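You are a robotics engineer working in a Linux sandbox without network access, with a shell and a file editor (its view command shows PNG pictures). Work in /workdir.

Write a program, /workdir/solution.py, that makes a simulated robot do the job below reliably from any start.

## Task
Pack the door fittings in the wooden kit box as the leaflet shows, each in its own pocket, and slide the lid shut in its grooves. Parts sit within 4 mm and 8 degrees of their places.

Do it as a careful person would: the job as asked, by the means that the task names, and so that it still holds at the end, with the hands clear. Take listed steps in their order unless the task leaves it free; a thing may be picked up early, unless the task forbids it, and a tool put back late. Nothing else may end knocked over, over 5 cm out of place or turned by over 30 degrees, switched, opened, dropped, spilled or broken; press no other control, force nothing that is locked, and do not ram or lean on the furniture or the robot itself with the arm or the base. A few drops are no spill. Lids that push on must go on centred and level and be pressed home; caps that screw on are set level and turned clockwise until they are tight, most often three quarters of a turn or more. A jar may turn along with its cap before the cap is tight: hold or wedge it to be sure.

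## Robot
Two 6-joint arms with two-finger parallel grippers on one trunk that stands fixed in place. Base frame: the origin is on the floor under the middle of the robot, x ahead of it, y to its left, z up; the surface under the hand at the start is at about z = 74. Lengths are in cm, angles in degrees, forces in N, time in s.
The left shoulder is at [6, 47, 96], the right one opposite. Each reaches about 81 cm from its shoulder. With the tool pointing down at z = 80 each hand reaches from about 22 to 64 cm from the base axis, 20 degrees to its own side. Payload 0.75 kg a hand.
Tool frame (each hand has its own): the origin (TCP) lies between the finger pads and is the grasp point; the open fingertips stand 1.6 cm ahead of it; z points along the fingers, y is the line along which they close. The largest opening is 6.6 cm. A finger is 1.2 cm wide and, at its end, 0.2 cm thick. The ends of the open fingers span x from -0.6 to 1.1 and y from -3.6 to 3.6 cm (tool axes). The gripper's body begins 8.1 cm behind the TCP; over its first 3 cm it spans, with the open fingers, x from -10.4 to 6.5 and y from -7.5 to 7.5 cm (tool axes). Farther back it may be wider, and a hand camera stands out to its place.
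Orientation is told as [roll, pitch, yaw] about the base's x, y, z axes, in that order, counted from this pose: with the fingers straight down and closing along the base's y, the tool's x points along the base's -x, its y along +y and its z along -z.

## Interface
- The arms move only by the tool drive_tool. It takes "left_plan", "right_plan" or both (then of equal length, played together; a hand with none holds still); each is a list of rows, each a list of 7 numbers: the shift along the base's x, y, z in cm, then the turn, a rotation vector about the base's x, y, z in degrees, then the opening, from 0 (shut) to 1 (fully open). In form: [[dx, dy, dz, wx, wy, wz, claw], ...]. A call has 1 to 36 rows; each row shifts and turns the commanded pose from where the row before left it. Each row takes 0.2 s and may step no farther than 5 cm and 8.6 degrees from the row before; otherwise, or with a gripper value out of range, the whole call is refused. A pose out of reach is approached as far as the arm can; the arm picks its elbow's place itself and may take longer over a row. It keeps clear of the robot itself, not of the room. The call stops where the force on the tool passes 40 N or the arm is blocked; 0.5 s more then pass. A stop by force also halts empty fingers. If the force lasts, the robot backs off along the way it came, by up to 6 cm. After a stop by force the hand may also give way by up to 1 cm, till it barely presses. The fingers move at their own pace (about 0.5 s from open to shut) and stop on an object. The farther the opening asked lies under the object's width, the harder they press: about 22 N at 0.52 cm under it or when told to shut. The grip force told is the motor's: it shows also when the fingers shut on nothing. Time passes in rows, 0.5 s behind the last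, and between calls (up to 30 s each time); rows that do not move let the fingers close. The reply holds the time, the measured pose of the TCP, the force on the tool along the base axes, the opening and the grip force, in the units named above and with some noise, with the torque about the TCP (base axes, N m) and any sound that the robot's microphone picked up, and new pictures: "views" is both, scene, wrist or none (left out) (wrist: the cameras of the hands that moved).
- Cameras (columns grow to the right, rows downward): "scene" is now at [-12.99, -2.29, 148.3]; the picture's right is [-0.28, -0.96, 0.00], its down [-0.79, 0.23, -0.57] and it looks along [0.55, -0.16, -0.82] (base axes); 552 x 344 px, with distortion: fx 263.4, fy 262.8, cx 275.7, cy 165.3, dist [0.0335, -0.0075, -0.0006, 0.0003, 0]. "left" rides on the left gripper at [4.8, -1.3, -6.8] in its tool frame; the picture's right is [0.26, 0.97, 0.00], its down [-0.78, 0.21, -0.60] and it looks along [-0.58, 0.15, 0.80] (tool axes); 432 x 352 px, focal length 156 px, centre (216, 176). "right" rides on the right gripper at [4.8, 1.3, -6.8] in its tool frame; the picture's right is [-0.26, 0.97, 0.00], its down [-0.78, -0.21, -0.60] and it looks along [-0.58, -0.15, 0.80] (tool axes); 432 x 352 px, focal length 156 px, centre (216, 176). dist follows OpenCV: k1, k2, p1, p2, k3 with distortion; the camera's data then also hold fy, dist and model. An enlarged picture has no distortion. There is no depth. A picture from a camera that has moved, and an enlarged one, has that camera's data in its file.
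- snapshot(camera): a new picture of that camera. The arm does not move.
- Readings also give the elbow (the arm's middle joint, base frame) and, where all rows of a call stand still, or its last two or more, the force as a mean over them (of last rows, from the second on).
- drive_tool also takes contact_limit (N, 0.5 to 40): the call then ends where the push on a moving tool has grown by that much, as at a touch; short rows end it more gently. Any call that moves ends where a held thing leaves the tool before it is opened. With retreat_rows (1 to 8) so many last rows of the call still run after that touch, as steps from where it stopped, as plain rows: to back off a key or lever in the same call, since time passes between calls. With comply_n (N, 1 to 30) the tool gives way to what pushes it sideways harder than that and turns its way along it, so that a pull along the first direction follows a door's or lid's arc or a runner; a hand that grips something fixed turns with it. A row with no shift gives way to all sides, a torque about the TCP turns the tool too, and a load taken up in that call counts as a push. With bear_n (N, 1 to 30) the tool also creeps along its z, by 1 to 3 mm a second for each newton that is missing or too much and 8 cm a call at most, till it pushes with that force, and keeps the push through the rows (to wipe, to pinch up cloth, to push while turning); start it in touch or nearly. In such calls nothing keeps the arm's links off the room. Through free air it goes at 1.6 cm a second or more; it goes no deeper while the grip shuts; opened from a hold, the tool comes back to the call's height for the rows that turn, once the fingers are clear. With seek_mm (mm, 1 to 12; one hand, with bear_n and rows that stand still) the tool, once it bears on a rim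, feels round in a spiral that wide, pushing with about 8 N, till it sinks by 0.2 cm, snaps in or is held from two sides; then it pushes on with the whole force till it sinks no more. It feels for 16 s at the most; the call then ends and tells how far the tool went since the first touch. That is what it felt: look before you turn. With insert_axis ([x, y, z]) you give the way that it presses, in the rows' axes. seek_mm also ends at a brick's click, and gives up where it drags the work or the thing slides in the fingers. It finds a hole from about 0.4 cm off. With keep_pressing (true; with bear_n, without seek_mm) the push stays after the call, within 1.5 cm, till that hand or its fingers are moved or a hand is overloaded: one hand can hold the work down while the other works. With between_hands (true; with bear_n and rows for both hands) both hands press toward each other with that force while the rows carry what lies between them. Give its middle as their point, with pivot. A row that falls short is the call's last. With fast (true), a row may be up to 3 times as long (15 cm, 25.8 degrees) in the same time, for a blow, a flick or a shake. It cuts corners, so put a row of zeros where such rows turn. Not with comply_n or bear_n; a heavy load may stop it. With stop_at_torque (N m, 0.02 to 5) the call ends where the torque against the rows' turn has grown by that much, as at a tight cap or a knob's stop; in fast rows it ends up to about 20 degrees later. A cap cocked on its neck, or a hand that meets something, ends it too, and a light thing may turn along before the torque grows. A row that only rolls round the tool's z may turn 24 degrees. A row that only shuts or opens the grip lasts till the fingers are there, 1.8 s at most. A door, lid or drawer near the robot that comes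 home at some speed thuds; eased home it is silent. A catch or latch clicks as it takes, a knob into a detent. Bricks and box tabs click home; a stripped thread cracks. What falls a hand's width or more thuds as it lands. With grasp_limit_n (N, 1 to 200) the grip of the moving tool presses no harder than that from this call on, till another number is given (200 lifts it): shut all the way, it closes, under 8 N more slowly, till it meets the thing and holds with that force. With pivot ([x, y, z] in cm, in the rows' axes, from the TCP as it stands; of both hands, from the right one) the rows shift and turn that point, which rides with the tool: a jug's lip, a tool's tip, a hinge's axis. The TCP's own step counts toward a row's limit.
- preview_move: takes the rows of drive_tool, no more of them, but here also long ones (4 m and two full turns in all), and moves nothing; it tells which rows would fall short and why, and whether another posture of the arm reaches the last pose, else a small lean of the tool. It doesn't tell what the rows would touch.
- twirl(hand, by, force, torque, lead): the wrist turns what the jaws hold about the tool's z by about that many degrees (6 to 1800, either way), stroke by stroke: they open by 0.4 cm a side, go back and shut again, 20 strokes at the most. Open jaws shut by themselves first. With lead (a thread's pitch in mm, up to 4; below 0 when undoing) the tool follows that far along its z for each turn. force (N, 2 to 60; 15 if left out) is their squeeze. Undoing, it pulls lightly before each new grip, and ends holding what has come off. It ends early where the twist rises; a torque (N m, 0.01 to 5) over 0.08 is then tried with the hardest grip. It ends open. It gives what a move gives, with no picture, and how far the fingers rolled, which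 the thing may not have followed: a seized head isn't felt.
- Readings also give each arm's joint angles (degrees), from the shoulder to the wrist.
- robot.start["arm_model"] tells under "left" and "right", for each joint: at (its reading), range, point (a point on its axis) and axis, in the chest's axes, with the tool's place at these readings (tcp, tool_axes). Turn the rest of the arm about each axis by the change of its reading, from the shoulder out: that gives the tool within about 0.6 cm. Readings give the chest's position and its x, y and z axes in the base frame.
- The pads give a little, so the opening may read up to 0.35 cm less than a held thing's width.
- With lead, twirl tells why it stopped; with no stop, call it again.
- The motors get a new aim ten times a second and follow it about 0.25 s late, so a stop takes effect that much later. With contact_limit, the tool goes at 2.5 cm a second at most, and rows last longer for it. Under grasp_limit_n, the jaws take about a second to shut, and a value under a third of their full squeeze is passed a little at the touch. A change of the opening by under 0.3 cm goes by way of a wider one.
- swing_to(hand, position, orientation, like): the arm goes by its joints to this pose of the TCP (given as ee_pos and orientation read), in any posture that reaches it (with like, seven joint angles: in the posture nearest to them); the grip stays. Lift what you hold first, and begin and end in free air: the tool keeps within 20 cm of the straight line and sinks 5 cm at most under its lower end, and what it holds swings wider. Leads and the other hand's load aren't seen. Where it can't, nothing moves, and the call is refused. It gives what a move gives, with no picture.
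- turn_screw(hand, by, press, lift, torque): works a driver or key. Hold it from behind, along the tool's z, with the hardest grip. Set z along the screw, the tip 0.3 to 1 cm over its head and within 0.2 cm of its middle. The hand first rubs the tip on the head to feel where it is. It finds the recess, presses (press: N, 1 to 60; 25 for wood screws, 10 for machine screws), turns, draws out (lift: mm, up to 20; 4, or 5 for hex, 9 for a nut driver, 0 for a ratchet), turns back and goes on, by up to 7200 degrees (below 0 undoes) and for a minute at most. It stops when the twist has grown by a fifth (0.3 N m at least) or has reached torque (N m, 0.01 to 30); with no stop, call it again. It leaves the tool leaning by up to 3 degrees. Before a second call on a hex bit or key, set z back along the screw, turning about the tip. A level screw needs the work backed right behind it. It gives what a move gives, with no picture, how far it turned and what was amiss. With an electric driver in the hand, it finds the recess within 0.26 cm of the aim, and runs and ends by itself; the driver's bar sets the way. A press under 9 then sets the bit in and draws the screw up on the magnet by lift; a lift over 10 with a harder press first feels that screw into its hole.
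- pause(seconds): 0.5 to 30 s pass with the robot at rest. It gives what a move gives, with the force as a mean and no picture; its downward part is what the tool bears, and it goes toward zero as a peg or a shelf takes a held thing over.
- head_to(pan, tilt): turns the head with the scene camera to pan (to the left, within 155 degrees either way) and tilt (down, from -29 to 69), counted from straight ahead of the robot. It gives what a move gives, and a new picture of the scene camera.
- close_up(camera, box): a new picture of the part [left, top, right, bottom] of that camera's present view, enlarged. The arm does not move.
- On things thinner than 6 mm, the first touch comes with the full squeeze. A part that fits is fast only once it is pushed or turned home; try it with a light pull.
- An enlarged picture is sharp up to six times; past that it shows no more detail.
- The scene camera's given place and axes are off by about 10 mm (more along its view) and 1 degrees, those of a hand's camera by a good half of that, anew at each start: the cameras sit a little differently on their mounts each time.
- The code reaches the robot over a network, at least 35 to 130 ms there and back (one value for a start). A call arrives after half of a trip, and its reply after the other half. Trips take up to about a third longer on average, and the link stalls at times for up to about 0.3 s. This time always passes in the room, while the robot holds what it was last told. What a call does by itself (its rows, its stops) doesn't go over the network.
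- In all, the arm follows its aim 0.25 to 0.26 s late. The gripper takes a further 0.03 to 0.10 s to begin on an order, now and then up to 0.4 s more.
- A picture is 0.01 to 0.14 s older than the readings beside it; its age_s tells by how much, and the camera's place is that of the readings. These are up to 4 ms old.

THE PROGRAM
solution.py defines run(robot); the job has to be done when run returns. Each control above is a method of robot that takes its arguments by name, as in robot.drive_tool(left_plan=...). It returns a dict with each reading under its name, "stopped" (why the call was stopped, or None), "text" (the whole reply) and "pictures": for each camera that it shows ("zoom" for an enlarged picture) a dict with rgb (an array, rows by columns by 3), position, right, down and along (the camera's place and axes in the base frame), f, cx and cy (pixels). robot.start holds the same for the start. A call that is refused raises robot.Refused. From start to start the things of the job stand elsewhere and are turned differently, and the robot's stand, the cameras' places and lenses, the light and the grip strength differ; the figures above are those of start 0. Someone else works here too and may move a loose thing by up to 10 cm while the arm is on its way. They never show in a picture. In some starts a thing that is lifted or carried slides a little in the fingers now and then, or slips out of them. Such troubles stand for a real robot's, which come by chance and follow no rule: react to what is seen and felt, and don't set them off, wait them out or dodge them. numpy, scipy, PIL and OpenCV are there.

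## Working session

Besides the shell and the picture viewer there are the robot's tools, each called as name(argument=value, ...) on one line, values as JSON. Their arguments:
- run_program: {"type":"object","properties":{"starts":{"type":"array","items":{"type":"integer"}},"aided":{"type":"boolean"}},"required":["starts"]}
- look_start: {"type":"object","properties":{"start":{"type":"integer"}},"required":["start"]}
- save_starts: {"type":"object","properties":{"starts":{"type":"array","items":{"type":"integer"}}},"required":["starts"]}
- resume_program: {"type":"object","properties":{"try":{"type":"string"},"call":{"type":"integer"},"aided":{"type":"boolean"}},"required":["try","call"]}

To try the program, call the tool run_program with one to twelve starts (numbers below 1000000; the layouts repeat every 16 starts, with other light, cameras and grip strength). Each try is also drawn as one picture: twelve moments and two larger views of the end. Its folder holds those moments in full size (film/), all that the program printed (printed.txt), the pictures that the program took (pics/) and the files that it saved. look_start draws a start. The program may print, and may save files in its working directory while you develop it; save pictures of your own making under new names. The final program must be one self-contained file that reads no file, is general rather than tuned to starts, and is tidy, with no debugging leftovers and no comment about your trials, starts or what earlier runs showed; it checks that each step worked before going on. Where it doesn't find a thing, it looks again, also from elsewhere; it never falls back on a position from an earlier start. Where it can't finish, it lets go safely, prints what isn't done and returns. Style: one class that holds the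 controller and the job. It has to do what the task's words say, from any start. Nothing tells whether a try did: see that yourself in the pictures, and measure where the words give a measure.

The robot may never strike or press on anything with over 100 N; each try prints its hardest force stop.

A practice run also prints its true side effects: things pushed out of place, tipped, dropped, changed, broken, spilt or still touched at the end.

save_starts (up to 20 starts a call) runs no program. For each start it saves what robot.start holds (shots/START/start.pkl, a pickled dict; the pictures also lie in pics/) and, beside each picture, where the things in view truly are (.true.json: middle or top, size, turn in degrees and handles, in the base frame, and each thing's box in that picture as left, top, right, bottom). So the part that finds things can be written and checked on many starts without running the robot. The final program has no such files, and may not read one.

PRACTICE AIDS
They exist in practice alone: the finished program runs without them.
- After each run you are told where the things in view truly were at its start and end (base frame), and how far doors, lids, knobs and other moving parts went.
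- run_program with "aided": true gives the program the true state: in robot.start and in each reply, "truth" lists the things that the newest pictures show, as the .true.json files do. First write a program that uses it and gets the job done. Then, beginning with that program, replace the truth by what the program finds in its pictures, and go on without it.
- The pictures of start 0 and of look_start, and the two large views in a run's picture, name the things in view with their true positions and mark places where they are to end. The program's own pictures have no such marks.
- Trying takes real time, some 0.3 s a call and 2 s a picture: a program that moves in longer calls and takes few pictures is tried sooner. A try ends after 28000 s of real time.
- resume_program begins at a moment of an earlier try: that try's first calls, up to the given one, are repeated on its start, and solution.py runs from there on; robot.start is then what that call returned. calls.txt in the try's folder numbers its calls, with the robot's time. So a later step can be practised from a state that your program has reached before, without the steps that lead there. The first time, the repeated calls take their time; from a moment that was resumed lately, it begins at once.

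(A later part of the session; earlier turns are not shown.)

```bash
cd /workdir; cat src/j_handling.py
```

```text
    def calibrate(self):
        """Shows the box and the lid to all cameras, the hands' from several sides, to learn the robot's errors."""
        calibration, self.things, self.scene_error = Calibration(self.arms), [], np.eye(4)
        overview = self.survey(parts=False)
        marks = [(thing, calibration.mark(thing.pose)) for thing in (self.box, self.lid)]
        rough, sighted = {thing: thing.pose for thing, _ in marks}, []
        for arm in self.arms:
            bearing, good = heading(self.lid.place - arm.shoulder), 0
            for ahead, aside, z, turn, lean in ((0, 10, 94, 0, 10), (6, 10, 89, 35, 15), (2, 12, 88, -55, 0),
                                                (4, 10, 87, -125, -10), (-3, 12, 86, 115, 10),
                                                (6, 6, 88, 5, 32), (2, 8, 85, 45, -15)):
                goal = frame((self.lid.place[0] + ahead, aside * arm.sign, z),
                             tool_axes(bearing + arm.sign * turn, lean))
                self.travel(arm, arm.drawn_in(self.aloft(arm, goal)), opening=6.6, look=True)
                view, doubt = self.look(arm), (1.0, 0.7, 0.5, 0.3)[min(good, 3)]
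                for thing, mark in marks:
                    spread = spread_about(arm.pose, thing.pose, doubt * np.repeat([1.2, 2.5], 3))
                    fit = Fit([view], thing.kind.shape, thing.pose, spread, self.backdrop(arm, thing))
                    if fit.share > 0.6 and fit.found > 100:
                        calibration.add(arm, mark, fit)
                        sighted.append(thing)
                        good += 1
                if good:
                    calibration.solve()
                    for thing, mark in marks:
                        thing.pose = calibration.place(mark)
            if good < 5:
                raise Trouble(f'the {arm.side} camera does not find the box and the lid')
            view = View(view.picture, arm.camera)
            close = self.look_closer(arm, view, arm.pose[:3, 3], 2)
            fit = Fit([view, close], fingers_shape(arm.opening), arm.pose,
                      spread_about(arm.pose, arm.pose, (0.1, 0.1, 0.15, 0.5, 0.5, 1.0)))
            if fit.share > 0.5:
                calibration.add_fingers(arm, fit)
                calibration.solve()
            self.park(arm)
        for thing, mark in marks:
            thing.pose = calibration.place(mark)
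        rough = {thing: pose for thing, pose in rough.items() if sighted.count(thing) > 2}
        self.align(overview, rough.items())
        for thing in rough:
            self.check_unmoved(thing)
        self.survey()

    # ------------------------------------------------------------ planning

    def ground(self, thing, middle, half=20.0):
        """The heights round a place, leaving one thing out."""
        others = [other for other in self.things if other is not thing and norm(other.place - middle) < half + 25]
        return Ground(others, self.clutter, middle, half)

    def site(self, thing, poses, grip=None, fussy=1.0, half=20.0):
        """What it would cost to hold a thing at these poses: with any grip, or with one arm's present one."""
        kind, poses = thing.kind, np.array(poses)
        ground = self.ground(thing, poses[:, :3, 3].mean(0), half)
        if grip is None:
            return Site(self.arms, poses[:, None] @ kind.turns, kind.grips, kind.widths, ground, fussy)
        return Site([grip], poses[:, None] @ kind.turns, inv(grip.held)[None], np.array([grip.opening]), ground, fussy)

    def elbow_room(self, ignored, barred=()):
        """A chart of the distances from the barred areas and from all things but the ignored ones."""
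        taken = np.uint8(self.clutter.values > TABLE_Z + 1)
        for outline in [thing.corners for thing in self.things if thing not in ignored] + list(barred):
            cells = np.round((outline[:, 1::-1] - self.clutter.low[::-1]) / self.clutter.cell).astype(np.int32)
            cv2.fillConvexPoly(taken, cv2.convexHull(cells), 1)
        return self.clutter.with_values(self.clutter.cell * ndimage.distance_transform_edt(taken == 0))

    def inland(self):
        """A chart of the distances from the table's edge."""
        return self.table.with_values(self.table.cell * ndimage.distance_transform_edt(self.table.values))

    def free_spots(self, thing, room):
        """Spots with room for a part, near either arm or between the two: first roomy ones, then tight ones."""
        spots = room.spots()
        enough = (room.values > min(thing.kind.radius + 1.2, 3.0)) & (spots[..., 1] > -50)
        spots, cramp = spots[enough], np.maximum(6.5 - room.values[enough], 0)
        left, right = (norm(spots - arm.shoulder[:2]) for arm in self.arms)
        chosen = []
        for weight in (2.5, 0.5):
            for reach in (np.abs(left - 45), np.abs(right - 45), np.maximum(left, right),
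                          np.maximum(left - 6, right + 6), np.maximum(left + 6, right - 6), left):
                demerit = (reach + weight * cramp + 0.1 * norm(spots - thing.place[:2])
                           + sum(1000 * (norm(spots - spot) < 3.5) for spot in chosen))
                if len(spots) and demerit.min() < 500:
                    chosen.append(spots[demerit.argmin()])
        return chosen

    def stages(self, thing, barred=(), grip=None):
        """Places on the table where a part can be put down."""
        kind, sites = thing.kind, []
        room = self.table.with_values(np.minimum(self.elbow_room([thing], barred).values, self.inland().values))
        present = max(kind.rests, key=lambda rest: ((rest @ kind.turns)[:, 2, :3] @ thing.pose[2, :3]).max())
        rests = [kind.rests[0]] + ([] if present is kind.rests[0] else [present])
        for x, y in self.free_spots(thing, room):
            poses = [flat(x, y, TABLE_Z, yaw) @ rest for rest in rests
                     for yaw in range(0, 360, 360 if kind.axis == 2 and rest[2, 2] == 1 else 30)]
            poses = [pose for pose in poses if room.at(carry(pose, kind.shape.corners)).min() > 1.0]
            if poses:
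                sites.append(self.site(thing, poses, grip))
        return sites

    def plan(self, thing, end, stages=()):
        """The best move. As a last resort the jaws come down askew, and turn the part as they shut."""
        kind, ground = thing.kind, self.ground(thing, thing.place)
        for skew in (0,) if kind.axis == 2 or not stages else (0, 15, -15, 30, -30):
            poses = nudged(thing.pose, np.r_[np.zeros(5), skew]) @ kind.turns
            start = Site(self.arms, poses[None], kind.grips, kind.widths + abs(skew) / 12, ground, 1.0, self.shunned)
            move = Move(self.arms, kind, start, end, stages)
            move.cost += abs(skew) / 3
            if skew == 0 or move.cost < best.cost:
                best = move
            if best.cost < 20:
                break
        return best

    # ------------------------------------------------------------ handling

    def rested(self, kind, seen):
        """The pose of a thing as it must lie on the table, from one seen with a camera's small errors."""
        for rest in kind.rests:
            for up in (rest @ kind.turns)[:, 2, :3]:
                upright, height = seen[:3, :3] @ up, seen[2, 3] - TABLE_Z - rest[2, 3]
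                if angle_between(upright, UP) < 3 and abs(height) < (0.45 if kind.small else 1.0):
                    return frame((*seen[:2, 3], TABLE_Z + rest[2, 3]),
                                 rot(np.degrees(np.cross(upright, UP))) @ seen[:3, :3])
        return seen

    @staticmethod
    def match(view, kind, guess, spreads, others, lead=0.08):
        """Fits a thing near a guess. A fit with a wider spread is believed only where it has a clear lead."""
        best = None
        for spread in spreads:
            fit = Fit([view], kind.shape, guess, spread, others)
            if best is None or (fit.share > best.share + lead and fit.found > 0.8 * best.found):
                best = fit
            if best.share > 0.93 - lead:
                break
        return best

    def slot_of(self, thing):
        """The pose of a screw in the slot of the screw rest in which it seems to lie, if there is one."""
        for rack in self.things:
            if rack.kind is RACK and thing.kind is SCREW:
                for slot in (rack.pose @ frame((x, -0.15, 2.0)) for x in RACK_SPOTS):
                    if norm(slot[:3, 3] - thing.place) < 1.5 and abs(slot[:3, 1] @ thing.pose[:3, 1]) > 0.97:
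                        return slot
        return None

    def sight(self, arm, thing, wide, doubt=1.0, closely=True):
        """Finds a thing in the hand camera's view near where it is thought to be. Returns the pose seen."""
        kind, slot = thing.kind, self.slot_of(thing)
        closely &= kind.small
        view = self.look_closer(arm, wide, thing.place, 2.2 if kind is SCREW else 3) if closely else wide
        turn = 0.01 if len(kind.yaws(thing.pose, 15)) == 1 else 5 if kind.small else 1
        raised = kind.small and thing.corners[:, 2].min() > TABLE_Z + 0.3
        tilts = (2.5, 10) if raised else (0.5, 4) if kind is LID else (0.5,)
        guesses, fits = [thing.pose], []
        if slot is not None:
            guesses, tilts, turn, doubt = [slot], (0.5,), 2, 0.4
        elif closely and kind in (SCREW, STOP):
            back = thing.pose[:3, 0] * (kind is STOP)
            guesses.append(nudged(thing.pose, np.r_[-back, 180 * (thing.pose[:3, 2] if kind is STOP else UP)]))
        for guess in guesses:
            spreads = [spread_about(frame(thing.place), guess,
                                    (0.5 * doubt, 0.5 * doubt, 0.17 + 0.01 * tilt * max(kind.radius, 4),
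                                     tilt, tilt, turn * doubt)) for tilt in tilts]
            fits.append(self.match(view, kind, guess, spreads, self.backdrop(arm, thing), 0.08 if kind.small else 0.2))
        fit = max(fits, key=lambda fit: fit.share * (fit.found >= 25)
                  + (3 * fit.redness(kind.shape.pieces[-1]) if kind is STOP else 0))
        if fit.share < (0.4 if kind.small else 0.55) or fit.found < 25:
            raise Trouble(f'the {kind.name} is not where it was')
        seen = kind.levelled(fit.pose)
        thing.pose = self.rested(kind, seen)
        return seen

    @contextlib.contextmanager
    def or_missing(self, thing):
        """If the steps within fail, the thing has to be looked for anew."""
        try:
            yield
        except Trouble:
            self.refuted.append((thing.kind, thing.place))
            self.miss(thing, thing.place)
            raise

    def miss(self, thing, place):
        self.things = [other for other in self.things if other is not thing]
        self.missed.append((thing.kind, place))

    def sight_neighbours(self, arm, thing, wide):
        """Corrects the poses of the loose things that the fingers will come near."""
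        for other in sorted(self.things, key=lambda other: other.kind.small):
            if (other is not thing and other.seat is None and thing.kind.small and other.kind not in (BOX, LID)
                    and norm(other.place - thing.place) < other.kind.radius + 5.5):
                with contextlib.suppress(Trouble):
                    self.sight(arm, other, wide, closely=False)

    def lookout(self, arm, thing, tool):
        """The pose above a grip, or a little aside, from which the open hand sees a thing without touching anything."""
        ground = self.ground(None, thing.place)
        ways = np.c_[np.vstack([(0, 0), circle(0, 0, 1.4, 8), circle(0, 0, 2.8, 8)]), np.zeros(17)]
        ways[:, 2] = [max(ground.lift(carry(tool, hand_at(6.6)) + way) + 1.2, 4.0) for way in ways]
        return arm.drawn_in(shifted(tool, ways[(ways[:, 2] + 3 * norm(ways[:, :2])).argmin()]))

    def examine(self, arm, thing, tool):
        """Looks at a thing and its neighbours from above a pose of the tool. Returns the pose seen."""
        self.park(self.other(arm))
        self.travel(arm, self.lookout(arm, thing, tool), opening=6.6, look=True)
        wide = self.look(arm)
        self.sight_neighbours(arm, thing, wide)
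        with self.or_missing(thing):
            return self.sight(arm, thing, wide)

    def take(self, thing, end, stages=()):
        """Looks at a thing from close by and grips it so that it can go on to the end. Returns the move."""
        move, seen, arm = self.plan(thing, end, stages), None, None
        for _ in range(4):
            if not np.isfinite(move.cost):
                self.stuck = thing
                raise Trouble(f'there is no way to grip the {thing.kind.name}')
            tool = move.start @ move.grip
            if arm is move.arm and norm(gap(tool, arm.pose)[3:]) < 32 and norm(gap(tool, arm.pose)[:2]) < 4:
                break
            arm = move.arm
            seen = self.examine(arm, thing, tool)
            move = self.plan(thing, end, stages)
        else:
            raise Trouble(f'no steady view of the {thing.kind.name}')
        seen = seen @ inv(thing.pose) @ move.start
        self.shunned.append(move.start @ move.grip)
        with self.or_missing(thing):
            self.grip(arm, thing, seen, move)
        self.shunned.pop()
        return move

    def grip(self, arm, thing, seen, move):
        """Lowers the hand round a thing at the pose seen and shuts it."""
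        tool = seen @ move.grip
        spare = move.opening - move.width
        way = seen[:3, 2] / seen[2, 2] if thing.kind is LID else UP
        above = shifted(tool, way * (arm.pose[2, 3] - tool[2, 3]))
        path = np.vstack([self.line(arm, above, 2.0), self.line(arm, tool, 1.5, above)])
        self.follow(arm, path, opening=move.opening)
        self.settle(arm, tool, (0.3, 0.3 * spare, 0.17))
        if arm.pose[2, 3] > tool[2, 3] + 0.45:
            raise Trouble(f'the fingers do not get round the {thing.kind.name}')
        self.set_opening(arm, 0)
        if not -0.45 < arm.opening - move.width < 0.3:
            raise Trouble(f'the fingers missed the {thing.kind.name}')
        planned = inv(move.grip)
        arm.load, arm.width = thing, arm.opening
        arm.held = nudged(planned, gap(inv(arm.pose) @ seen, planned) * [1, 0, 1, 0, 1, 0])

    def check_grip(self, arm, wide):
        """Measures how the part lies in the fingers."""
        thing = arm.load
        thing.pose, pinch = arm.pose @ arm.held, arm.pose @ frame(PINCH)
        zoom = 1.6 if thing.kind is SCREW else 2.5
        view = wide if thing.kind is LID else self.look_closer(arm, wide, thing.place, zoom)
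        spreads = [spread_about(pinch, thing.pose, sizes)
                   for sizes in ((0.06, 0.02, 0.06, 0.3, 1.2, 0.4), (0.5, 0.05, 0.5, 1, 12, 2))]
        fit = self.match(view, thing.kind, thing.pose, spreads, self.backdrop(arm, thing))
        if fit.share > 0.42 and fit.found > 25:
            thing.pose, arm.held = fit.pose, inv(arm.pose) @ fit.pose

    def let_go(self, arm, look=False):
        """Opens the jaws a little and lifts the hand clear of what it held. For a look they then open wide."""
        thing, arm.load = arm.load, None
        thing.pose = arm.pose @ arm.held
        self.set_opening(arm, arm.opening + SLACK + 0.15)
        self.rise(arm)
        if look:
            arm.claw = 1.0
            self.send(arm, np.array([arm.aim] * 2), look=True)

    def rise(self, arm):
        """Lifts the hand straight up, if need be in a second go."""
        try:
            self.follow(arm, self.line(arm, self.aloft(arm, arm.pose)))
        except Trouble:
            self.follow(arm, self.line(arm, self.aloft(arm, arm.pose)))

    def set_down(self, arm, goal):
        """Carries the load to a pose on the table and leaves it there."""
        thing = arm.load
        self.travel(arm, self.aloft(arm, goal @ inv(arm.held)), look=True)
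        self.check_grip(arm, self.look(arm))
        tool = goal @ inv(arm.held)
        self.follow(arm, self.line(arm, shifted(tool, UP * (-0.25 if thing.kind.small else 0.2)), 2.0), free=False)
        if thing.kind.small and arm.pose[2, 3] > tool[2, 3] + 0.1 and arm.force[2] < 13:
            self.follow(arm, self.line(arm, shifted(tool, -0.5 * UP), 1.0), free=False)
        self.let_go(arm)
        thing.pose = self.rested(thing.kind, thing.pose)

    def move_aside(self, thing, barred=()):
        """Puts a part down elsewhere on the table, outside the barred areas."""
        ends = self.stages(thing, barred)
        if not ends:
            raise Trouble(f'there is no room for the {thing.kind.name}')
        move = self.take(thing, min(ends, key=lambda end: self.plan(thing, end).cost + 2 * end.costs.min()))
        self.set_down(move.arm, move.goal)

    @staticmethod
    def touches(thing):
        """Points at which a fingertip can take hold of a part, each with the side that it lies on.

        One is on top. A screw's shank is round, so the tip does better beside it.
        """
        own = Ground([thing], Chart((0, 0), (1, 1), 1, 0), thing.place, 5)
        points = [thing.place + along * thing.pose[:3, 1] for along in ((0, -2, 2) if thing.kind is SCREW else (0,))]
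        sides = [thing.pose[:3, 0], -thing.pose[:3, 0]] if thing.kind is SCREW else []
        return ([(np.r_[point[:2], own.grown[2][own.cells(point)]], np.zeros(3)) for point in points]
                + [(point + 0.75 * side + 0.25 * UP, side) for point in points for side in sides])

    def plan_drag(self, arm, thing):
        """The tool's pose with its tip at a part, and the motion with which it can draw the part into the open.

        An arm at full stretch has to right its hand as it draws in.
        """
        ground, corners, bearing = self.ground(thing, thing.place), thing.corners, heading(thing.place - arm.shoulder)
        postures = [tool_axes(bearing + turn, lean) for turn in range(0, 360, 15)
                    for lean in (-43, -34, -18, 0, 18, 34, 43, 48, 52, 54, 56)]
        tools, sides = map(np.array, zip(*[(frame(point - axes @ (PINCH + 0.2 * UP), axes), side)
                                           for point, side in self.touches(thing) for axes in postures]))
        motions, demerits = [np.eye(4)], []
        for way in np.c_[np.vstack([circle(0, 0, length, 12) for length in (2.5, 4.5)]), np.zeros(24)]:
            heights = ground.grown[1][ground.cells(corners + np.multiply.outer((0.25, 0.5, 0.75, 1), way)[:, None])]
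            demerit = (100 * np.maximum(heights - corners[:, 2].min() - 0.3, 0).mean()
                       + min(self.site(thing, [shifted(thing.pose, way)], half=18).costs.min(), 25)
                       + 0.5 * norm(thing.place + way - arm.shoulder)
                       + 100 * (self.inland().at(thing.place + way) < thing.kind.radius + 1)
                       + np.where(sides @ way > 0, np.inf, 8 * sides @ unit(way)))
            for righting in (0, 10):
                motions.append(frame(thing.place + way, rot(righting * rot((0, 0, bearing)) @ Y)) @ frame(-thing.place))
                demerits.append(demerit + 0.2 * righting)
        costs = Site([arm], np.array(motions)[:, None], tools, np.full(len(tools), -SLACK), ground).costs[0]
        costs = costs[0] + costs[1:] + demerits
        if not np.isfinite(costs.min()):
            raise Trouble(f'there is no way to touch the {thing.kind.name}')
        motion, tool = np.unravel_index(costs.argmin(), costs.shape)
        return tools[tool], motions[1 + motion]

    def drag(self, arm, thing):
        """Draws a part a little way with the fingertips."""
        with self.or_missing(thing):
            tool, motion = self.plan_drag(arm, thing)
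        self.travel(arm, self.lookout(arm, thing, tool), opening=0.0)
        self.follow(arm, self.line(arm, shifted(tool, 0.3 * UP), 1.5))
        self.settle(arm, shifted(tool, 0.3 * UP), (0.15, 0.15, 0.2))
        down = shifted(tool, -0.3 * UP)
        self.miss(thing, carry(motion, thing.place))
        self.follow(arm, np.vstack([self.line(arm, down, 0.6), self.line(arm, motion @ down, 0.6, down)]), free=False)
        self.rise(arm)

    def free_up(self, thing):
        """Takes a close look at a part that cannot be gripped. Then takes a neighbour away, or draws the part out."""
        arm = min(self.arms, key=lambda arm: norm(thing.place - arm.shoulder))
        way = (thing.place - arm.shoulder)[:2]
        self.examine(arm, thing, frame(thing.place, tool_axes(heading(way), np.clip(2.5 * (norm(way) - 54), 0, 40))))
        thing.snags += 1
        if thing.snags == 1 and np.isfinite(self.site(thing, [thing.pose]).costs.min()):
            return None
        loose = [other for other in self.things if other is not thing and other.kind.small and other.seat is None]
        for distance, other in sorted(((norm(thing.corners[:, None] - other.corners).min(), other) for other in loose),
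                                      key=lambda pair: pair[0]):
            if distance < 3 and np.isfinite(self.site(other, [other.pose]).costs.min()):
                return self.move_aside(other, [thing.place + block(-6, 6, -6, 6, 0, 1)])
        return self.drag(arm, thing)

    def free_hand(self, arm):
        """After a mishap: puts down what the hand still holds, and lifts it clear."""
        thing = arm.load
        if thing is not None:
            thing.pose = arm.pose @ arm.held
            aside, depth, rise = self.nose() if thing.kind is LID else np.zeros(3)
            if thing.kind is BOX or thing.seat is not None and (depth > 10 or arm.opening < 0.5 * arm.width):
                return self.let_go(arm)
        if thing is not None and arm.opening < 0.5 * arm.width:
            arm.load = None
            self.miss(thing, arm.pose[:3, 3])
        elif thing is not None:
            within = abs(aside) < 1.5 and 0 < depth < 11 and rise < 2
            clear = shifted(arm.pose, -(depth + 1) * self.box.pose[:3, 1] * within)
            self.follow(arm, np.vstack([self.line(arm, clear, 1.2),
                                        self.line(arm, self.aloft(arm, clear), start=clear)]))
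            thing.pose, thing.seat, thing.snags = arm.pose @ arm.held, None, thing.snags + 1
            sites = (self.stages(thing, grip=arm) if thing.kind.small else
                     [self.site(thing, [self.lid_spot(self.box.corners)], arm, half=32)])
            if not sites:
                raise Trouble(f'there is no room for the {thing.kind.name}')
            site = min(sites, key=lambda site: site.costs.min())
            self.set_down(arm, site.pose(0, site.costs[0, :, 0].argmin(), 0))
        elif arm.claw == 0:
            self.set_opening(arm, arm.opening + SLACK)
        self.rise(arm)

    def recover(self):
        """Frees the hands and takes stock anew, first where something has gone missing."""
        for arm in self.arms:
            self.free_hand(arm)
        stuck, self.stuck = self.stuck, None
        if stuck in self.things and stuck.kind.small:
            self.free_up(stuck)
        while self.missed:
            kind, place = self.missed.pop()
            if kind.small:
                self.search(kind, [place])
        self.survey(any_way_up=True)
        self.upset = False

    def persist(self, step, *details):
        """Does a step, and after each mishap recovers and does it again. Tells whether it was done."""
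        for _ in range(min(8, self.MOST_MISHAPS - len(self.mishaps))):
            try:
                if self.upset:
                    self.recover()
                step(*details)
                return True
            except self.setbacks as trouble:
                self.mishaps.append(str(trouble))
                self.upset = True
        return False
```

```bash
cd /workdir; cp -r src exp/src_ctx12; echo '{"ck":"/workdir/runs/034_start60/dbg/ck141.pkl"}' > dev.json; python3 tools/build.py exp/dev.py exp/e7.py; cat exp/dev.py exp/e7.py; cat src/k_job.py src/l_closing.py src/z_run.py
```

```text
2631 lines
import sys, pickle, time, json, os, io, traceback
np.set_printoptions(suppress=True,precision=2,linewidth=190)
CFG=json.load(open('/workdir/dev.json'))
OUT=open('out.txt','w'); os.makedirs('dbg',exist_ok=True)
class Rec:
    def __init__(s,robot): s.r=robot; s.start=robot.start; s.Refused=robot.Refused; s.log=[]; s.n=0; s.last=robot.start; s.truth=robot.start.get('truth')
    def __getattr__(s,n):
        f=getattr(s.r,n)
        def g(**kw):
            r=f(**kw); s.n+=1; s.log.append((s.n,n,kw,{k:v for k,v in r.items() if k!='pictures'}))
            if 'left_ee_pos' in r: s.last=r
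            if r.get('truth'): s.truth=r['truth']
            if r['stopped']: say('  STOP',r['stopped'])
            return r
        return g
R=None
def say(*a): print(f"[{R.n} {R.last['t']:.0f}]",*a,file=OUT); OUT.flush()
KINDS=[BOX,LID,RACK,SCREW,GUIDE,DISC,STOP,WAX,SPACER]
class PK(pickle.Pickler):
    def persistent_id(s,o):
        if isinstance(o,Kind): return ('k',KINDS.index(o))
        if isinstance(o,type) and globals().get(o.__name__) is o and o.__module__==__name__: return ('c',o.__name__)
class UP_(pickle.Unpickler):
    def persistent_load(s,p): return KINDS[p[1]] if p[0]=='k' else globals()[p[1]]
def small(v): return dict({k:x for k,x in v.picture.items() if k!='rgb'},rgb=np.clip(v.rgb+.5,0,255).astype(np.uint8)),v.pose
_Fit=Fit; FITS=[0]
class Fit(_Fit):
    def __init__(s,views,shape,guess,spread,others=(),**kw):
        t0=time.process_time(); super().__init__(views,shape,guess,spread,others,**kw); FITS[0]+=1
        name=lambda sh:next((KINDS.index(k) for k in KINDS if k.shape is sh),None)
        n=name(shape); s.tag=f"{R.n:03d}_{FITS[0]:03d}_{'fingers' if n is None else KINDS[n].name.split()[-1]}"
        if CFG.get('fits',1) and tuple(views[0].size)==views[0].picture['rgb'].shape[1::-1] and views[0].size[0]<600 and sys._getframe(1).f_code.co_name!='fitted':
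            op=lambda sh:-1 if sh is HAND_BULK else -2 if sh is FOREARM_BULK else -3 if sh is PLATFORM else 2*sh.pieces[0].corners[:,1].min()
            pickle.dump(([small(v) for v in views],n if n is not None else float(op(shape)),guess,s.spread,[(name(sh) if name(sh) is not None else float(op(sh)),p) for sh,p in others],s.pose),open(f'dbg/{s.tag}.pkl','wb'))
            say('    fit',s.tag,f'{s.share:.2f}',s.found,gap(s.pose,guess))
def kind_of(t): return ([x for x in KINDS if x.name in t['name']]+[None])[0]
def slim(w):
    w=copy.copy(w); w.view=w.rgb=None; w.scene=[]; w.points=np.float32(w.points); w.values=np.uint8(w.values); w.light=None; return w
def checkpoint(k,*extra):
    PK(open(f'dbg/ck{R.n}.pkl','wb')).dump(({a:(slim(b) if a=='whole' else b) for a,b in k.__dict__.items() if a not in('robot','picture','setbacks','calibrate','make_room','rub_in')},extra)); say('CK',R.n,*[e for e in extra if isinstance(e,(str,int))])
def traced(name,show=None):
    f=getattr(KitPacker,name)
    def g(self,*a,**kw):
        r=f(self,*a,**kw)
        if show: say('  '+name,show(self,r,*a))
        return r
    setattr(KitPacker,name,g)
tilt=lambda T:int(angle_between(T[:3,2],-UP))
traced('grip',lambda s,r,arm,th,seen,m:f"{th.kind.name} at {th.place} {arm.side} cost {m.cost:.1f} tilt {tilt(arm.pose)} final {m.final} op {m.opening:.1f}->{arm.opening} held-plan {gap(arm.held,inv(m.grip))}")
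traced('settle',lambda s,r,arm,goal,*a:f"miss(tool) {gap(goal,arm.pose)[:3]@goal[:3,:3]} {gap(goal,arm.pose)[3:]}")
_ov=KitPacker.overview
def _overview(self,*a):
    v=_ov(self,*a); p,pose=small(v); cv2.imwrite(f'dbg/over{R.n}.png',p.pop('rgb')[:,:,::-1]); pickle.dump((p,pose),open(f'dbg/over{R.n}.pkl','wb')); return v
KitPacker.overview=_overview
def true_of(k,thing):
    T=[t for t in (R.truth or []) if kind_of(t) is thing.kind]
    return min(T,key=lambda t:norm(np.array(t['centre'])-thing.place)) if T else None
def report(k):
    o=[]
    for th in k.things:
        t=true_of(k,th)
        if t and th.seat is None:
            e=norm((th.place-t['centre'])[:2]); o.append(f"{th.kind.name.split()[-1]}:{e:.1f}"+(str(th.place) if e>1.5 else ''))
    say('stock',' '.join(o),'lacking',[(x.name,k.lacking(x)) for x in KINDS if k.lacking(x)])
def told_true(s,r,arm,th,seat,*a):
    t=true_of(s,th); bx=true_of(s,s.box); o=f"{th.kind.name} seated {th.seat is not None}"
    if t and bx: o+=f" TRUE {carry(inv(flat(*bx['centre'][:2],74,bx['yaw'])),t['centre'])-seat[:3,3]} yaw {wrap(t['yaw']-bx['yaw']):.0f} tilt {t['tilt']}"
    return o
traced('inspect',told_true)
traced('lid_spot',lambda s,r,*a:f"{r[:2,3]} {yaw_of(r):.0f} inland {s.inland().at(r[:3,3]):.1f} room {s.elbow_room([s.lid]).at(carry(r,LID.shape.corners)).min():.1f}")
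def told_lid(s,r,*a):
    t=true_of(s,s.lid); bx=true_of(s,s.box); L=s.lid_in_box(); o=f"nose {carry(L,(0,8.9,0))-(0,-9.4,LEDGE)} rot {rotvec(L)} box {s.box.place[:2]} {yaw_of(s.box.pose):.1f}"
    if t and bx: o+=f" TRUE {carry(inv(flat(*bx['centre'][:2],74,bx['yaw'])),t['centre'])+(0,18.3,-1.2-LEDGE)} {t['yaw']-bx['yaw']} {t['tilt']}"
    return o
traced('watch_lid',told_lid)
traced('set_down',lambda s,r,arm,goal:f"{goal[:3,3]} {yaw_of(goal):.0f}")
traced('search',lambda s,r,kind,*a:f"{kind.name} lacking {s.lacking(kind)}")
_T=Trouble
class Trouble(_T):
    def __init__(s,m):
        super().__init__(m); say('TROUBLE',m,'in',[f.name for f in traceback.extract_stack()[-5:-1]])
def blank(R):
    if not CFG.get('ck'): return KitPacker(R)
    k=KitPacker.__new__(KitPacker); k.robot=R; k.picture=None; k.setbacks=(Trouble,R.Refused,ValueError,IndexError,cv2.error); return k
def resume(k):
    d,extra=UP_(open(CFG['ck'],'rb')).load(); k.refuted=[]; k.shunned=[]; k.border=-np.inf; k.__dict__.update(d); [setattr(t,'snags',getattr(t,'snags',0)) for t in k.things]; [setattr(t,'seat',min((x for _,x in SEATS),key=lambda x:norm(x[:3,3]-t.seat[:3,3]))) for t in k.things if t.seat is not None and t.kind.small]; R.n=int(CFG['ck'].split('ck')[-1][:-4]); return extra
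def run(robot):
    global R
    R=Rec(robot); t0=time.time()
    try: main(R)
    except BaseException: say(traceback.format_exc()[-900:]); print('EXC',traceback.format_exc()[-150:])
    finally: pickle.dump(R.log,open('dbg/log.pkl','wb')); say('END real',round(time.time()-t0),'cpu',round(time.process_time()),'MB',__import__('resource').getrusage(0).ru_maxrss//1024)
def told_packing(s,r):
    bx=true_of(s,s.box); o=[]
    if not bx: return ''
    for kind,seat in SEATS:
        B=flat(*bx['centre'][:2],74,yaw_of(s.box.pose)); T=[t for t in R.truth if kind_of(t) is kind]
        if not T: o.append(kind.name+' unseen'); continue
        t=min(T,key=lambda t:norm(carry(inv(B),t['centre'])-seat[:3,3])); e=carry(inv(B),t['centre'])-seat[:3,3]
        if norm(e)>.3 or t['tilt']>5: o.append(f"{kind.name} {e} tilt {t['tilt']}")
    return f"empty {len(s.empty_seats())} TRUE-OFF {o}"
traced('check_packing',told_packing)
_sink=KitPacker.sink
def sink(s,arm,tool,rim,lowest):
    h=gap(arm.pose,tool); n=R.n; r=_sink(s,arm,tool,rim,lowest); t=true_of(s,arm.load); bx=true_of(s,s.box)
    say('  sink',arm.load.kind.name.split()[-1],r,R.n-n,'hover',h[:2],'end',gap(arm.pose,tool),f'rim {rim:.2f} lift {lowest}',[round(l[3][arm.side+'_ee_pos'][2]-R.last[arm.side+'_ee_pos'][2],2) for l in R.log[n-R.n:-1]] if R.n>n+1 else [],'Fz',arm.force[2],'tilt',t and t['tilt']); return r
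KitPacker.sink=sink
_sits=KitPacker.sits
def sits(kind,pose,seat,*a):
    r=_sits(kind,pose,seat,*a); j=1 if kind is SCREW else 2; say('  sits',r,pose[:3,3]-seat[:3,3],int(wrap(angle_between(pose[:3,j],seat[:3,j]),180))); return r
KitPacker.sits=staticmethod(sits)

traced('plan_drag',lambda s,r,arm,th:f"{r[0][:3,3]} tilt {tilt(r[0])} way {carry(r[1],th.place)-th.place} {rotvec(r[1])}")
traced('drag',lambda s,r,arm,th:f"{th.kind.name} {th.place}")
traced('free_up',lambda s,r,th:f"{th.kind.name} {th.place}")
traced('recover',lambda s,r:report(s) or '')
_pack=KitPacker.pack
def pack(s,kind,seat):
    if not s.missed and not any(a.load for a in s.arms): checkpoint(s,'pack')
    return _pack(s,kind,seat)
KitPacker.pack=pack
_cl=KitPacker.close_lid
def close_lid(s):
    if not s.missed and not any(a.load for a in s.arms): checkpoint(s,'lid')
    return _cl(s)
KitPacker.close_lid=close_lid
_mr=KitPacker.make_room
def make_room(s):
    if s.stand is None and not s.missed and not any(a.load for a in s.arms): report(s); checkpoint(s,'room')
    return _mr(s)
KitPacker.make_room=make_room
class Loud(list):
    def append(s,x):
        if not isinstance(sys.exc_info()[1],_T): say('Error',traceback.format_exc()[-700:])
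        super().append(x)
def main(R):
    k=blank(R)
    if CFG.get('ck'):
        k.stand=k.stuck=None
        stage=resume(k)[0]; k.upset=False; k.mishaps=[]
        k.calibrate=lambda:None
        if stage!='room': 
            k.stand=k.box.pose if k.stand is None else k.stand
            first=[1]; mr=k.make_room
            k.make_room=lambda:first.pop() if first else mr()
    k.mishaps=Loud()
    if k.work(): say('DONE')
    else: k.give_up(); say('GAVE UP')
_ins=KitPacker.insert; SPOILT=set()
def insert(s,arm,seat,goal):
    i=round((seat[0,3]+11.8)/2.8)
    if not (CFG.get('spoil') and arm.load.kind is SCREW and i in (0,2,3) and i not in SPOILT): return _ins(s,arm,seat,goal)
    SPOILT.add(i); say('SPOIL',i)
    s.travel(arm,s.aloft(arm,goal@inv(arm.held)),look=True); tool,lift=s.aim_at(arm,seat,1.0)
    off=s.box.pose[:3,1]*(.3 if i==2 else -.35); s.hover(arm,shifted(tool,off),1.06); tool,lift=s.aim_at(arm,seat)
    s.rub_in=lambda arm:None; s.sink(arm,shifted(tool,off),.71,lift); del s.rub_in
KitPacker.insert=insert
# practice of recoveries: let things fall on purpose
RNG=[None]; DROPS=dict(CFG.get('drop',{}))
def rng():
    if RNG[0] is None: RNG[0]=np.random.default_rng(int(abs(R.start['left_ee_pos'][0])*1000))
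    return RNG[0]
def fall(s,arm,xy,turn=0):
    th=arm.load; tool=nudged(arm.pose,np.r_[np.array(xy)-(arm.pose@arm.held)[:2,3],0,0,0,turn])
    s.travel(arm,arm.drawn_in(s.aloft(arm,tool))); say('DROP',th.kind.name,(arm.pose@arm.held)[:3,3])
    s.set_opening(arm,4.5); arm.load=None; s.miss(th,arm.pose[:3,3]); raise Trouble('dropped on purpose')
_sd=KitPacker.set_down
def set_down(s,arm,goal):
    if arm.load.kind is LID and DROPS.get('lid',0)>0:
        DROPS['lid']-=1; r=rng(); near=[t for t in s.things if t.kind.small and t.place[1]<0 and t.place[0]<56]
        if r.random()<.55 or not near: xy=s.box.place[:2]+(r.uniform(-14,-5),r.uniform(-20,-2))
        else: xy=near[r.integers(len(near))].place[:2]+r.uniform(-6,6,2)
        fall(s,arm,(max(xy[0],36),max(xy[1],-30)),r.uniform(-20,20))
    return _sd(s,arm,goal)
KitPacker.set_down=set_down
_tl=KitPacker.thread_lid
def thread_lid(s,arm):
    if DROPS.get('close',0)>0:
        DROPS['close']-=1; r=rng(); fall(s,arm,s.lid.place[:2]*0+(arm.pose@arm.held)[:2,3]+(r.uniform(3,16),r.uniform(-6,2)),r.uniform(-10,10))
    return _tl(s,arm)
KitPacker.thread_lid=thread_lid
_ins2=KitPacker.insert
def insert(s,arm,seat,goal):
    if arm is s.right and DROPS.get('part',0)>0 and rng().random()<.5:
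        DROPS['part']-=1; fall(s,arm,carry(s.lid.pose,(rng().uniform(-9,9),rng().uniform(-5,5),0))[:2])
    return _ins2(s,arm,seat,goal)
KitPacker.insert=insert

    # ------------------------------------------------------------ making room

    def gaps(self, area):
        """How far each thing on the table, but the box, lies outside an area."""
        def outside(points, others):
            hull = cv2.convexHull(others[:, :2].astype(np.float32))
            return -max(cv2.pointPolygonTest(hull, point, True) for point in points[:, :2].tolist())

        return {thing: min(outside(thing.corners, area), outside(area, thing.corners))
                for thing in self.things if thing.kind is not BOX and thing.seat is None}

    def station(self, x, best_y, movable=()):
        """Where the box should stand at a distance from the robot, and the ground that it sweeps on its way."""
        box, stations = self.box, []
        for y in box.place[1] + np.arange(-20.0, 14.1):
            goal = flat(x, y, TABLE_Z, 90 * np.sign(yaw_of(box.pose)))
            swept = np.vstack([carry(box.pose, block(-14.6, 14.6, -9, 9, 0, 1)),
                               carry(goal, block(-15, 15, -9.4, 9.4, 0, 1))])
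            cost = (y - best_y) ** 2 / 16
            for thing, room in self.gaps(swept).items():
                if thing.kind.small:
                    cost += np.clip(2 - room, 0, 1.5) + 3 * (room < 0.6)
                elif thing not in movable:
                    cost += np.clip(2 - room, 0, 1.5) + 100 * (room < -0.5)
            stations.append((cost, goal, swept))
        return min(stations, key=lambda station: station[0])[1:]

    def packing_station(self):
        """The station at which both arms reach into the box."""
        xs = np.arange(10, 60, 0.25)
        x = xs[self.inland().at(np.c_[xs, 0 * xs + self.box.place[1]]) > 8.5][0]
        return self.station(max(x, 35.0), -2 * np.sign(yaw_of(self.box.pose)), [self.lid] * (self.stand is None))

    def lid_propped(self):
        return self.lid.place[2] > TABLE_Z + 0.4

    def under_lid(self, thing):
        return (np.abs(carry(inv(self.lid.pose), thing.place) + 5 * UP) < (15.5, 10, 5)).all()

    def lid_spot(self, barred):
        """The pose in which the lid lies safely on the table, outside an area and with few parts in its way."""
        parts = [part for part in self.things if part.kind.small and part.seat is None and not self.under_lid(part)]
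        room, inland = self.elbow_room(parts + [self.lid], [barred]), self.inland()
        board = np.stack(np.meshgrid(np.linspace(-14.4, 14.4, 21), np.linspace(-8.9, 8.9, 13), 0), -1).reshape(-1, 3)
        middles = np.stack(np.meshgrid(np.arange(26, 48, 0.5), np.arange(-62, -15, 0.5), TABLE_Z), -1).reshape(-1, 3)
        middles, spots = middles[inland.at(middles) > 5], []
        for yaw in range(-180, 0, 6):
            axes = rot((0, 0, yaw))
            gaps = room.at(middles[:, None] + board @ axes.T).min(1)
            costs = (1.5 * np.maximum(2 - gaps, 0) + 100 * (gaps < 0.8) + abs(yaw + 90) / 90
                     + 0.7 * np.maximum(8 - inland.at(middles), 0)
                     + 0.5 * np.maximum(self.border - 12 - middles[:, 1], 0))
            for part in parts:
                gaps = norm(np.maximum(np.abs((part.place - middles) @ axes)[:, :2] - (14.45, 8.9), 0))
                costs += np.clip(part.kind.radius + 2.5 - gaps, 0, 1.7) + 2 * (gaps < part.kind.radius + 0.8)
            spots.append((costs.min(), flat(*middles[costs.argmin()], yaw)))
        cost, spot = min(spots, key=lambda spot: spot[0])
        if cost > 100:
            raise Trouble('there is no room for the lid')
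        return spot

    def shift_box(self, goal):
        """Slides the box over the table by its nearer wall, aiming a little beyond the goal since the arm gives."""
        for attempt in range(5):
            miss = gap(goal, self.box.pose)
            if (np.abs(miss[[0, 1, 5]]) < (1.5, 2.5, 3.5 + 1.5 * attempt)).all():
< truncated lines 256-319 >
... that it never presses hard. Tells if it got in."""
        over = shifted(tool, UP * (rim + 0.15))
        path = [self.line(arm, over, 0.8), self.line(arm, shifted(over, -0.45 * UP), 0.6, over)]
        self.follow(arm, np.vstack(path), free=False)
        before, height = rim + 0.04, arm.pose[2, 3] - tool[2, 3]
        if arm.load.kind is SCREW:
            self.shove(arm, -0.55 * UP)
            self.rub_in(arm)
            return arm.pose[2, 3] - tool[2, 3] < lowest + 0.3
        while before - height > 0.12 and height > lowest + 0.15:
            self.shove(arm, -UP * min(0.35 if height > rim - 0.25 else 0.6, height - lowest + 0.12))
            before, height = height, arm.pose[2, 3] - tool[2, 3]
        return height < min(lowest + 0.3, rim - 0.4)

    def rub_in(self, arm):
        """Slides a screw to and fro in its slot with a light push, so that its head drops into the pocket."""
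        along = unit((arm.pose @ arm.held)[:3, 1] * [1, 1, 0])
        poses = [arm.pose] + [shifted(arm.pose, way * along - 0.35 * UP) for way in (-0.5, 0.55, -0.05)]
        self.follow(arm, np.vstack([self.line(arm, b, 0.4, a) for a, b in zip(poses, poses[1:])]), free=False)

    @staticmethod
    def sits(kind, pose, seat, lift=0.0):
        """Whether a part at a pose in the box is down in its pocket."""
        top, due = (carry(each, kind.shape.corners)[:, 2].max() for each in (pose, seat))
        return top < due + lift + 0.4 and norm(pose[:2, 3] - seat[:2, 3]) < 0.4

    def insert(self, arm, seat, goal):
        """Lowers the load into its pocket. Where it lands on the rim, it is lifted and aimed anew."""
        thing = arm.load
        rim = FOAM_TOP - carry(seat, thing.kind.shape.corners)[:, 2].min()
        self.travel(arm, self.aloft(arm, goal @ inv(arm.held)), look=True)
        tool, lift = self.aim_at(arm, seat, 1.0)
        belief = Chart((-0.3, -0.3), (0.3, 0.3), 0.02, 0)
        spots = belief.spots()
        belief.values = 1 / (1 + (norm(spots) / 0.12) ** 2) ** 2
        for _ in range(6 if thing.kind is SCREW else 14):
            chances = ndimage.gaussian_filter(belief.values, 4)
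            offset = np.r_[spots[np.unravel_index(chances.argmax(), chances.shape)], 0]
            self.hover(arm, shifted(tool, offset), rim + 0.35)
            tool, lift = self.aim_at(arm, seat)
            if self.sink(arm, shifted(tool, offset), rim, lift):
                wide = self.look(arm)
                seen = self.find_box(arm, wide, 0.6)
                self.check_grip(arm, wide)
                if self.sits(thing.kind, inv(seen) @ thing.pose, seat, lift):
                    return
                self.hover(arm, arm.pose, rim + 0.8)
                tool, lift = self.aim_at(arm, seat)
            else:
                landed = (arm.pose @ arm.held)[:2, 3] - (tool @ arm.held)[:2, 3]
                belief.values *= 1 - 0.7 * np.exp(-(norm(spots - landed) / 0.07) ** 2)
        raise Trouble(f'the {thing.kind.name} does not find its pocket')

    def side_view(self, arm, seat):
        """The tool's pose, swung about a screw's slot till a head that rides on the rim would show beside it."""
        slot = self.box.pose @ seat
        aside, _, above = carry(inv(slot), arm.camera[:3, 3])
        swings = np.array((28, -28) if seat[0, 3] > SCREW_SPOTS[0] else (28,)) - heading((above, aside))
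        tools = [self.aloft(arm, slot @ frame(axes=rot((0, swing, 0))) @ inv(slot) @ arm.pose) for swing in swings]
        return arm.drawn_in(min(tools, key=arm.strain))

    @staticmethod
    def judge_screw(view, due, others, leeway):
        """Fits a screw in its slot, with its head on either rim, and on the foam. Tells if it shows where it is due."""
        fits = []
        for along, up, pitch, sizes in ((0, 0, 0, (0.06, 0.06, 0.08, 1, 0.01, 1)),
                                        (-0.3, 0.32, -5.5, (0.08, 0.25, 0.08, 1, 0.01, 2)),
                                        (0.3, 0.3, -4.5, (0.08, 0.25, 0.08, 1, 0.01, 2)),
                                        (0, 0.62, -2.2, (0.5, 0.5, 0.1, 1.5, 0.01, 5))):
            guess = due @ frame((0, along, up), rot((pitch, 0, 0)))
            fits.append(Fit([view], SCREW.shape, guess, spread_about(guess, guess, sizes), others))
        best = max(fits, key=lambda fit: fit.share)
        eye, ends = carry(inv(due), view.pose[:3, 3]), np.array([(0, -3, 0), (0, 3, 0)])
        rays = carry(inv(due) @ best.pose, ends) - eye
        misses = np.abs(eye - rays * eye[2] / rays[:, 2:] - ends)
        return best, (misses < leeway * np.array([0.2, 0.27, 1])).all() and best.share < fits[0].share + 0.13 * leeway

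    def inspect(self, arm, thing, seat):
        """Measures how a part lies in the box, and takes note of whether it is in its seat."""
        kind = thing.kind
        if kind is SCREW:
            self.travel(arm, self.side_view(arm, seat), opening=6.6, look=True)
        wide = self.look(arm)
        seen = self.find_box(arm, wide, 0.7)
        correction, due = seen @ inv(self.box.pose), seen @ seat
        view = self.look_closer(arm, wide, due[:3, 3], 2.2 if kind is SCREW else 3)
        others = self.backdrop(arm, thing, correction)
        if kind is SCREW:
            fit, seated = self.judge_screw(view, due, others, 1 + 0.15 * max(thing.snags - 1, 0))
        else:
            free = np.r_[np.ones(3), np.arange(3) != kind.axis] + 0.01
            fit = self.match(view, kind, due, [spread_about(due, due, free * sizes) for sizes in (
                (0.06, 0.06, 0.08, 1, 1, 1), (0.3, 0.3, 0.6, 12, 12, 4))], others, lead=0.2)
            seated = self.sits(kind, inv(seen) @ fit.pose, seat)
        thing.seat, thing.pose = None, inv(correction) @ fit.pose
        if fit.share < (0.3 if kind.shape.shiny else 0.42):
            self.miss(thing, thing.place)
            raise Trouble(f'the {kind.name} is not in its pocket')
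        if seated:
            thing.seat, thing.pose = seat, self.box.pose @ seat
        thing.snags += not seated

    def astray(self):
        """The parts that lie in the box but not in their pockets."""
        return [thing for thing in self.things if thing.kind.small and thing.seat is None
                and (np.abs(carry(inv(self.box.pose), thing.place)[:2]) < (14.5, 9)).all()]

    def next_part(self, kind, end):
        """The part of a kind to be packed next: one that lies astray in the box, or else the handiest."""
        if not any(thing.kind is kind and thing.seat is None for thing in self.things):
            self.search(kind)
        loose = [thing for thing in self.things if thing.kind is kind and thing.seat is None]
        if not loose:
            self.refuted.clear()
            raise Trouble(f'a {kind.name} is not to be found')
        astray = [thing for thing in self.astray() if thing.kind is kind]
        return min(astray or loose, key=lambda thing: self.plan(thing, end).cost)

    def pack(self, kind, seat):
        """Puts one part in its pocket."""
        for _ in range(8):
            if any(thing.seat is seat for thing in self.things):
                return
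            if (np.abs(gap(self.stand, self.box.pose)[[0, 1, 5]]) > (2.5, 4, 8)).any():
                self.make_room()
            for thing in self.astray():
                if thing.kind is not kind:
                    self.move_aside(thing)
            end = self.site(Thing(kind, seat), [self.box.pose @ seat], fussy=2.0)
            thing = self.next_part(kind, end)
            end = self.site(thing, [self.box.pose @ seat], fussy=2.0 + 3 * thing.snags)
            stages = self.stages(thing) if self.plan(thing, end).cost > 1.5 * Move.REGRIP else ()
            move = self.take(thing, end, stages)
            arm = move.arm
            if move.final:
                self.insert(arm, seat, move.goal)
                self.let_go(arm, look=kind is not SCREW)
                self.inspect(arm, thing, seat)
            else:
                self.set_down(arm, move.goal)
        raise Trouble(f'the {kind.name} does not go into its pocket')

    def check_packing(self):
        """Looks into the box from the head, and with a hand's camera at each part that does not seem to be seated."""
        for arm in self.arms:
            self.park(arm)
        view = self.watch(self.box.corners)
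        self.measure(view, self.box, (0.7, 0.7, 0.01, 0.01, 0.01, 1.5))
        self.move_box(self.box.pose)
        for thing in [thing for thing in self.things if thing.seat is not None]:
            fit = Fit([view], thing.kind.shape, thing.pose, (0.07, 0.07, 0.07, 0.5, 0.5, 0.5), self.surroundings(thing))
            if fit.share < 0.55 or not self.sits(thing.kind, inv(self.box.pose) @ fit.pose, thing.seat):
                move = self.plan(thing, self.site(thing, [thing.pose]))
                self.park(self.other(move.arm))
                self.travel(move.arm, self.aloft(move.arm, move.start @ move.grip), opening=6.6, look=True)
                self.inspect(move.arm, thing, thing.seat)

    def empty_seats(self):
        return [(kind, seat) for kind, seat in SEATS if not any(thing.seat is seat for thing in self.things)]

    # ------------------------------------------------------------ closing

    def lid_in_box(self):
        """The lid's pose in the box."""
        local = inv(self.box.pose) @ self.lid.pose
        return local if local[0, 0] > 0 else local @ LID.turns[1]

    def nose(self):
        """Where the middle of the lid's nose is: aside of, behind and above the middle of the ledge's front edge."""
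        return carry(self.lid_in_box(), (0, 8.9, 0)) - (0, -9.4, LEDGE)

    def nosing(self, depth, rise=0.0, dip=0.0, aside=0.0, skew=0.0):
        """The lid's pose with its nose at a depth and aside, its middle risen over the ledge, dipped and skewed."""
        axes = rot((0, 0, skew)) @ rot((-dip, 0, 0))
        return self.box.pose @ frame((*((aside, depth - 9.4) - 8.9 * axes[:2, 1]), LEDGE + rise), axes)

    def watch_lid(self):
        """Measures the lid and the box in one view of the scene camera."""
        lid = self.lid
        if lid.seat is not None:
            lid.pose = self.nosing(self.nose()[1])
        view = self.watch(np.vstack([self.box.corners, lid.corners]))
        tilt = 0.3 if lid.seat is None else 0.01
        self.measure(view, lid, (0.4, 0.4, 0.02, tilt, tilt, 0.6))
        self.measure(view, self.box, (0.8, 0.5, 0.01, 0.01, 0.01, 1.2))
        if lid.seat is not None:
            lid.seat = self.lid_in_box()
        self.move_box(self.box.pose)

    def lead_lid(self, arm, *goals, free=False):
        """Leads the lid through poses, and measures where it has got to. Tells whether its nose came along."""
        held = inv(self.box.pose @ self.lid_in_box()) @ arm.pose
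        tools = [arm.pose] + [goal @ held for goal in goals]
        depth = carry(inv(self.box.pose) @ goals[-1], (0, 8.9, 0))[1] + 9.4
        self.follow(arm, np.vstack([self.line(arm, b, 1.2, a) for a, b in zip(tools, tools[1:])]), free=free)
        self.lid.pose = arm.pose @ arm.held
        self.watch_lid()
        return self.nose()[1] > depth - 0.5

    def thread_lid(self, arm):
        """Takes the lid's nose over the ledge, one corner first, lowers it there and leads it into the grooves."""
        for side, rise in ((1, 0.55), (-1, 0.55), (1, 0.8), (-1, 0.3), (1, 0.3), (-1, 0.8)):
            self.check_grip(arm, self.look(arm))
            self.watch_lid()
            self.lead_lid(arm, self.nosing(-1.5, rise, 0, -0.35 * side, 4 * side), free=True)
            over = self.lead_lid(arm, self.nosing(-1.2, rise, 0, -0.35 * side, 4 * side),
                                 self.nosing(0.4, rise, 0, -0.35 * side, 4 * side),
                                 self.nosing(0.4, rise, 0, 0.5 * side, 4 * side), self.nosing(1.7, rise, 0, 0.3 * side))
            inward = self.nosing(1.7, 0.3, 4), self.nosing(3.4, 0.3, 4), self.nosing(4.8, 0.1, 1)
            if over and self.lead_lid(arm, *inward):
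                aside, _, height = self.nose()
                if abs(aside) < 0.4 and height < 0.45:
                    self.lid.seat = self.lid_in_box()
                    return
            self.lead_lid(arm, self.nosing(min(self.nose()[1], 1.7), max(self.nose()[2], 0.2)), self.nosing(-1.5, rise))
        raise Trouble('the lid does not find its grooves')

    def close_lid(self):
        """Pushes the box away till the lid has room to go in, and slides the lid shut."""
        for _ in range(4):
            lid = self.lid
            if lid.seat is not None:
                with self.or_missing(lid):
                    self.watch_lid()
                if self.nose()[1] > LID_HOME - 0.3 and abs(self.nose()[0]) < 0.4:
                    return
            elif not self.lid_propped():
                self.shift_box(self.station(49 if yaw_of(self.box.pose) < 0 else self.box.place[0], -9)[0])
            end = self.site(lid, [self.nosing(-1.5, 0.9)] * (lid.seat is None) + [self.nosing(LID_HOME)], half=32)
            end.costs = end.costs.sum(1, keepdims=True)
            move = self.take(lid, end)
            arm = move.arm
            if lid.seat is None:
                self.travel(arm, move.goal @ inv(arm.held), look=True)
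                self.thread_lid(arm)
            else:
                self.watch_lid()
            for depth in (11, LID_HOME + 0.25):
                if self.nose()[1] < depth and not self.lead_lid(arm, self.nosing(depth)) and depth < LID_HOME:
                    raise Trouble('the lid sticks in its grooves')
            self.let_go(arm)
            self.park(arm)
        raise Trouble('the lid does not shut')

    # ------------------------------------------------------------ the job

    def work(self):
        """Does the job. Tells whether it is done."""
        if self.persist(self.calibrate) and self.persist(self.make_room):
            for _ in range(3):
                for kind, seat in self.empty_seats():
                    self.persist(self.pack, kind, seat)
                if self.persist(self.check_packing) and not self.empty_seats():
                    return self.persist(self.close_lid)
        return False

    def give_up(self):
        """Lets go of everything, takes the hands clear and tells what is not done."""
        for arm in self.arms:
            for step in (self.free_hand, self.park):
                with contextlib.suppress(*self.setbacks):
                    step(arm)
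        kinds = [kind for kind, _ in self.empty_seats()]
        lacking = ', '.join(f'{kinds.count(kind)} x {kind.name}' for kind in dict.fromkeys(kinds)) or 'nothing'
        print(f'Not done: the lid is not shut. Still to be packed: {lacking}.')
        if self.mishaps:
            print(f'Last trouble: {self.mishaps[-1]}.')


def run(robot):
    packer = KitPacker(robot)
    if packer.work():
        print('Done: all fittings are in their pockets and the lid is shut.')
    else:
        packer.give_up()
```

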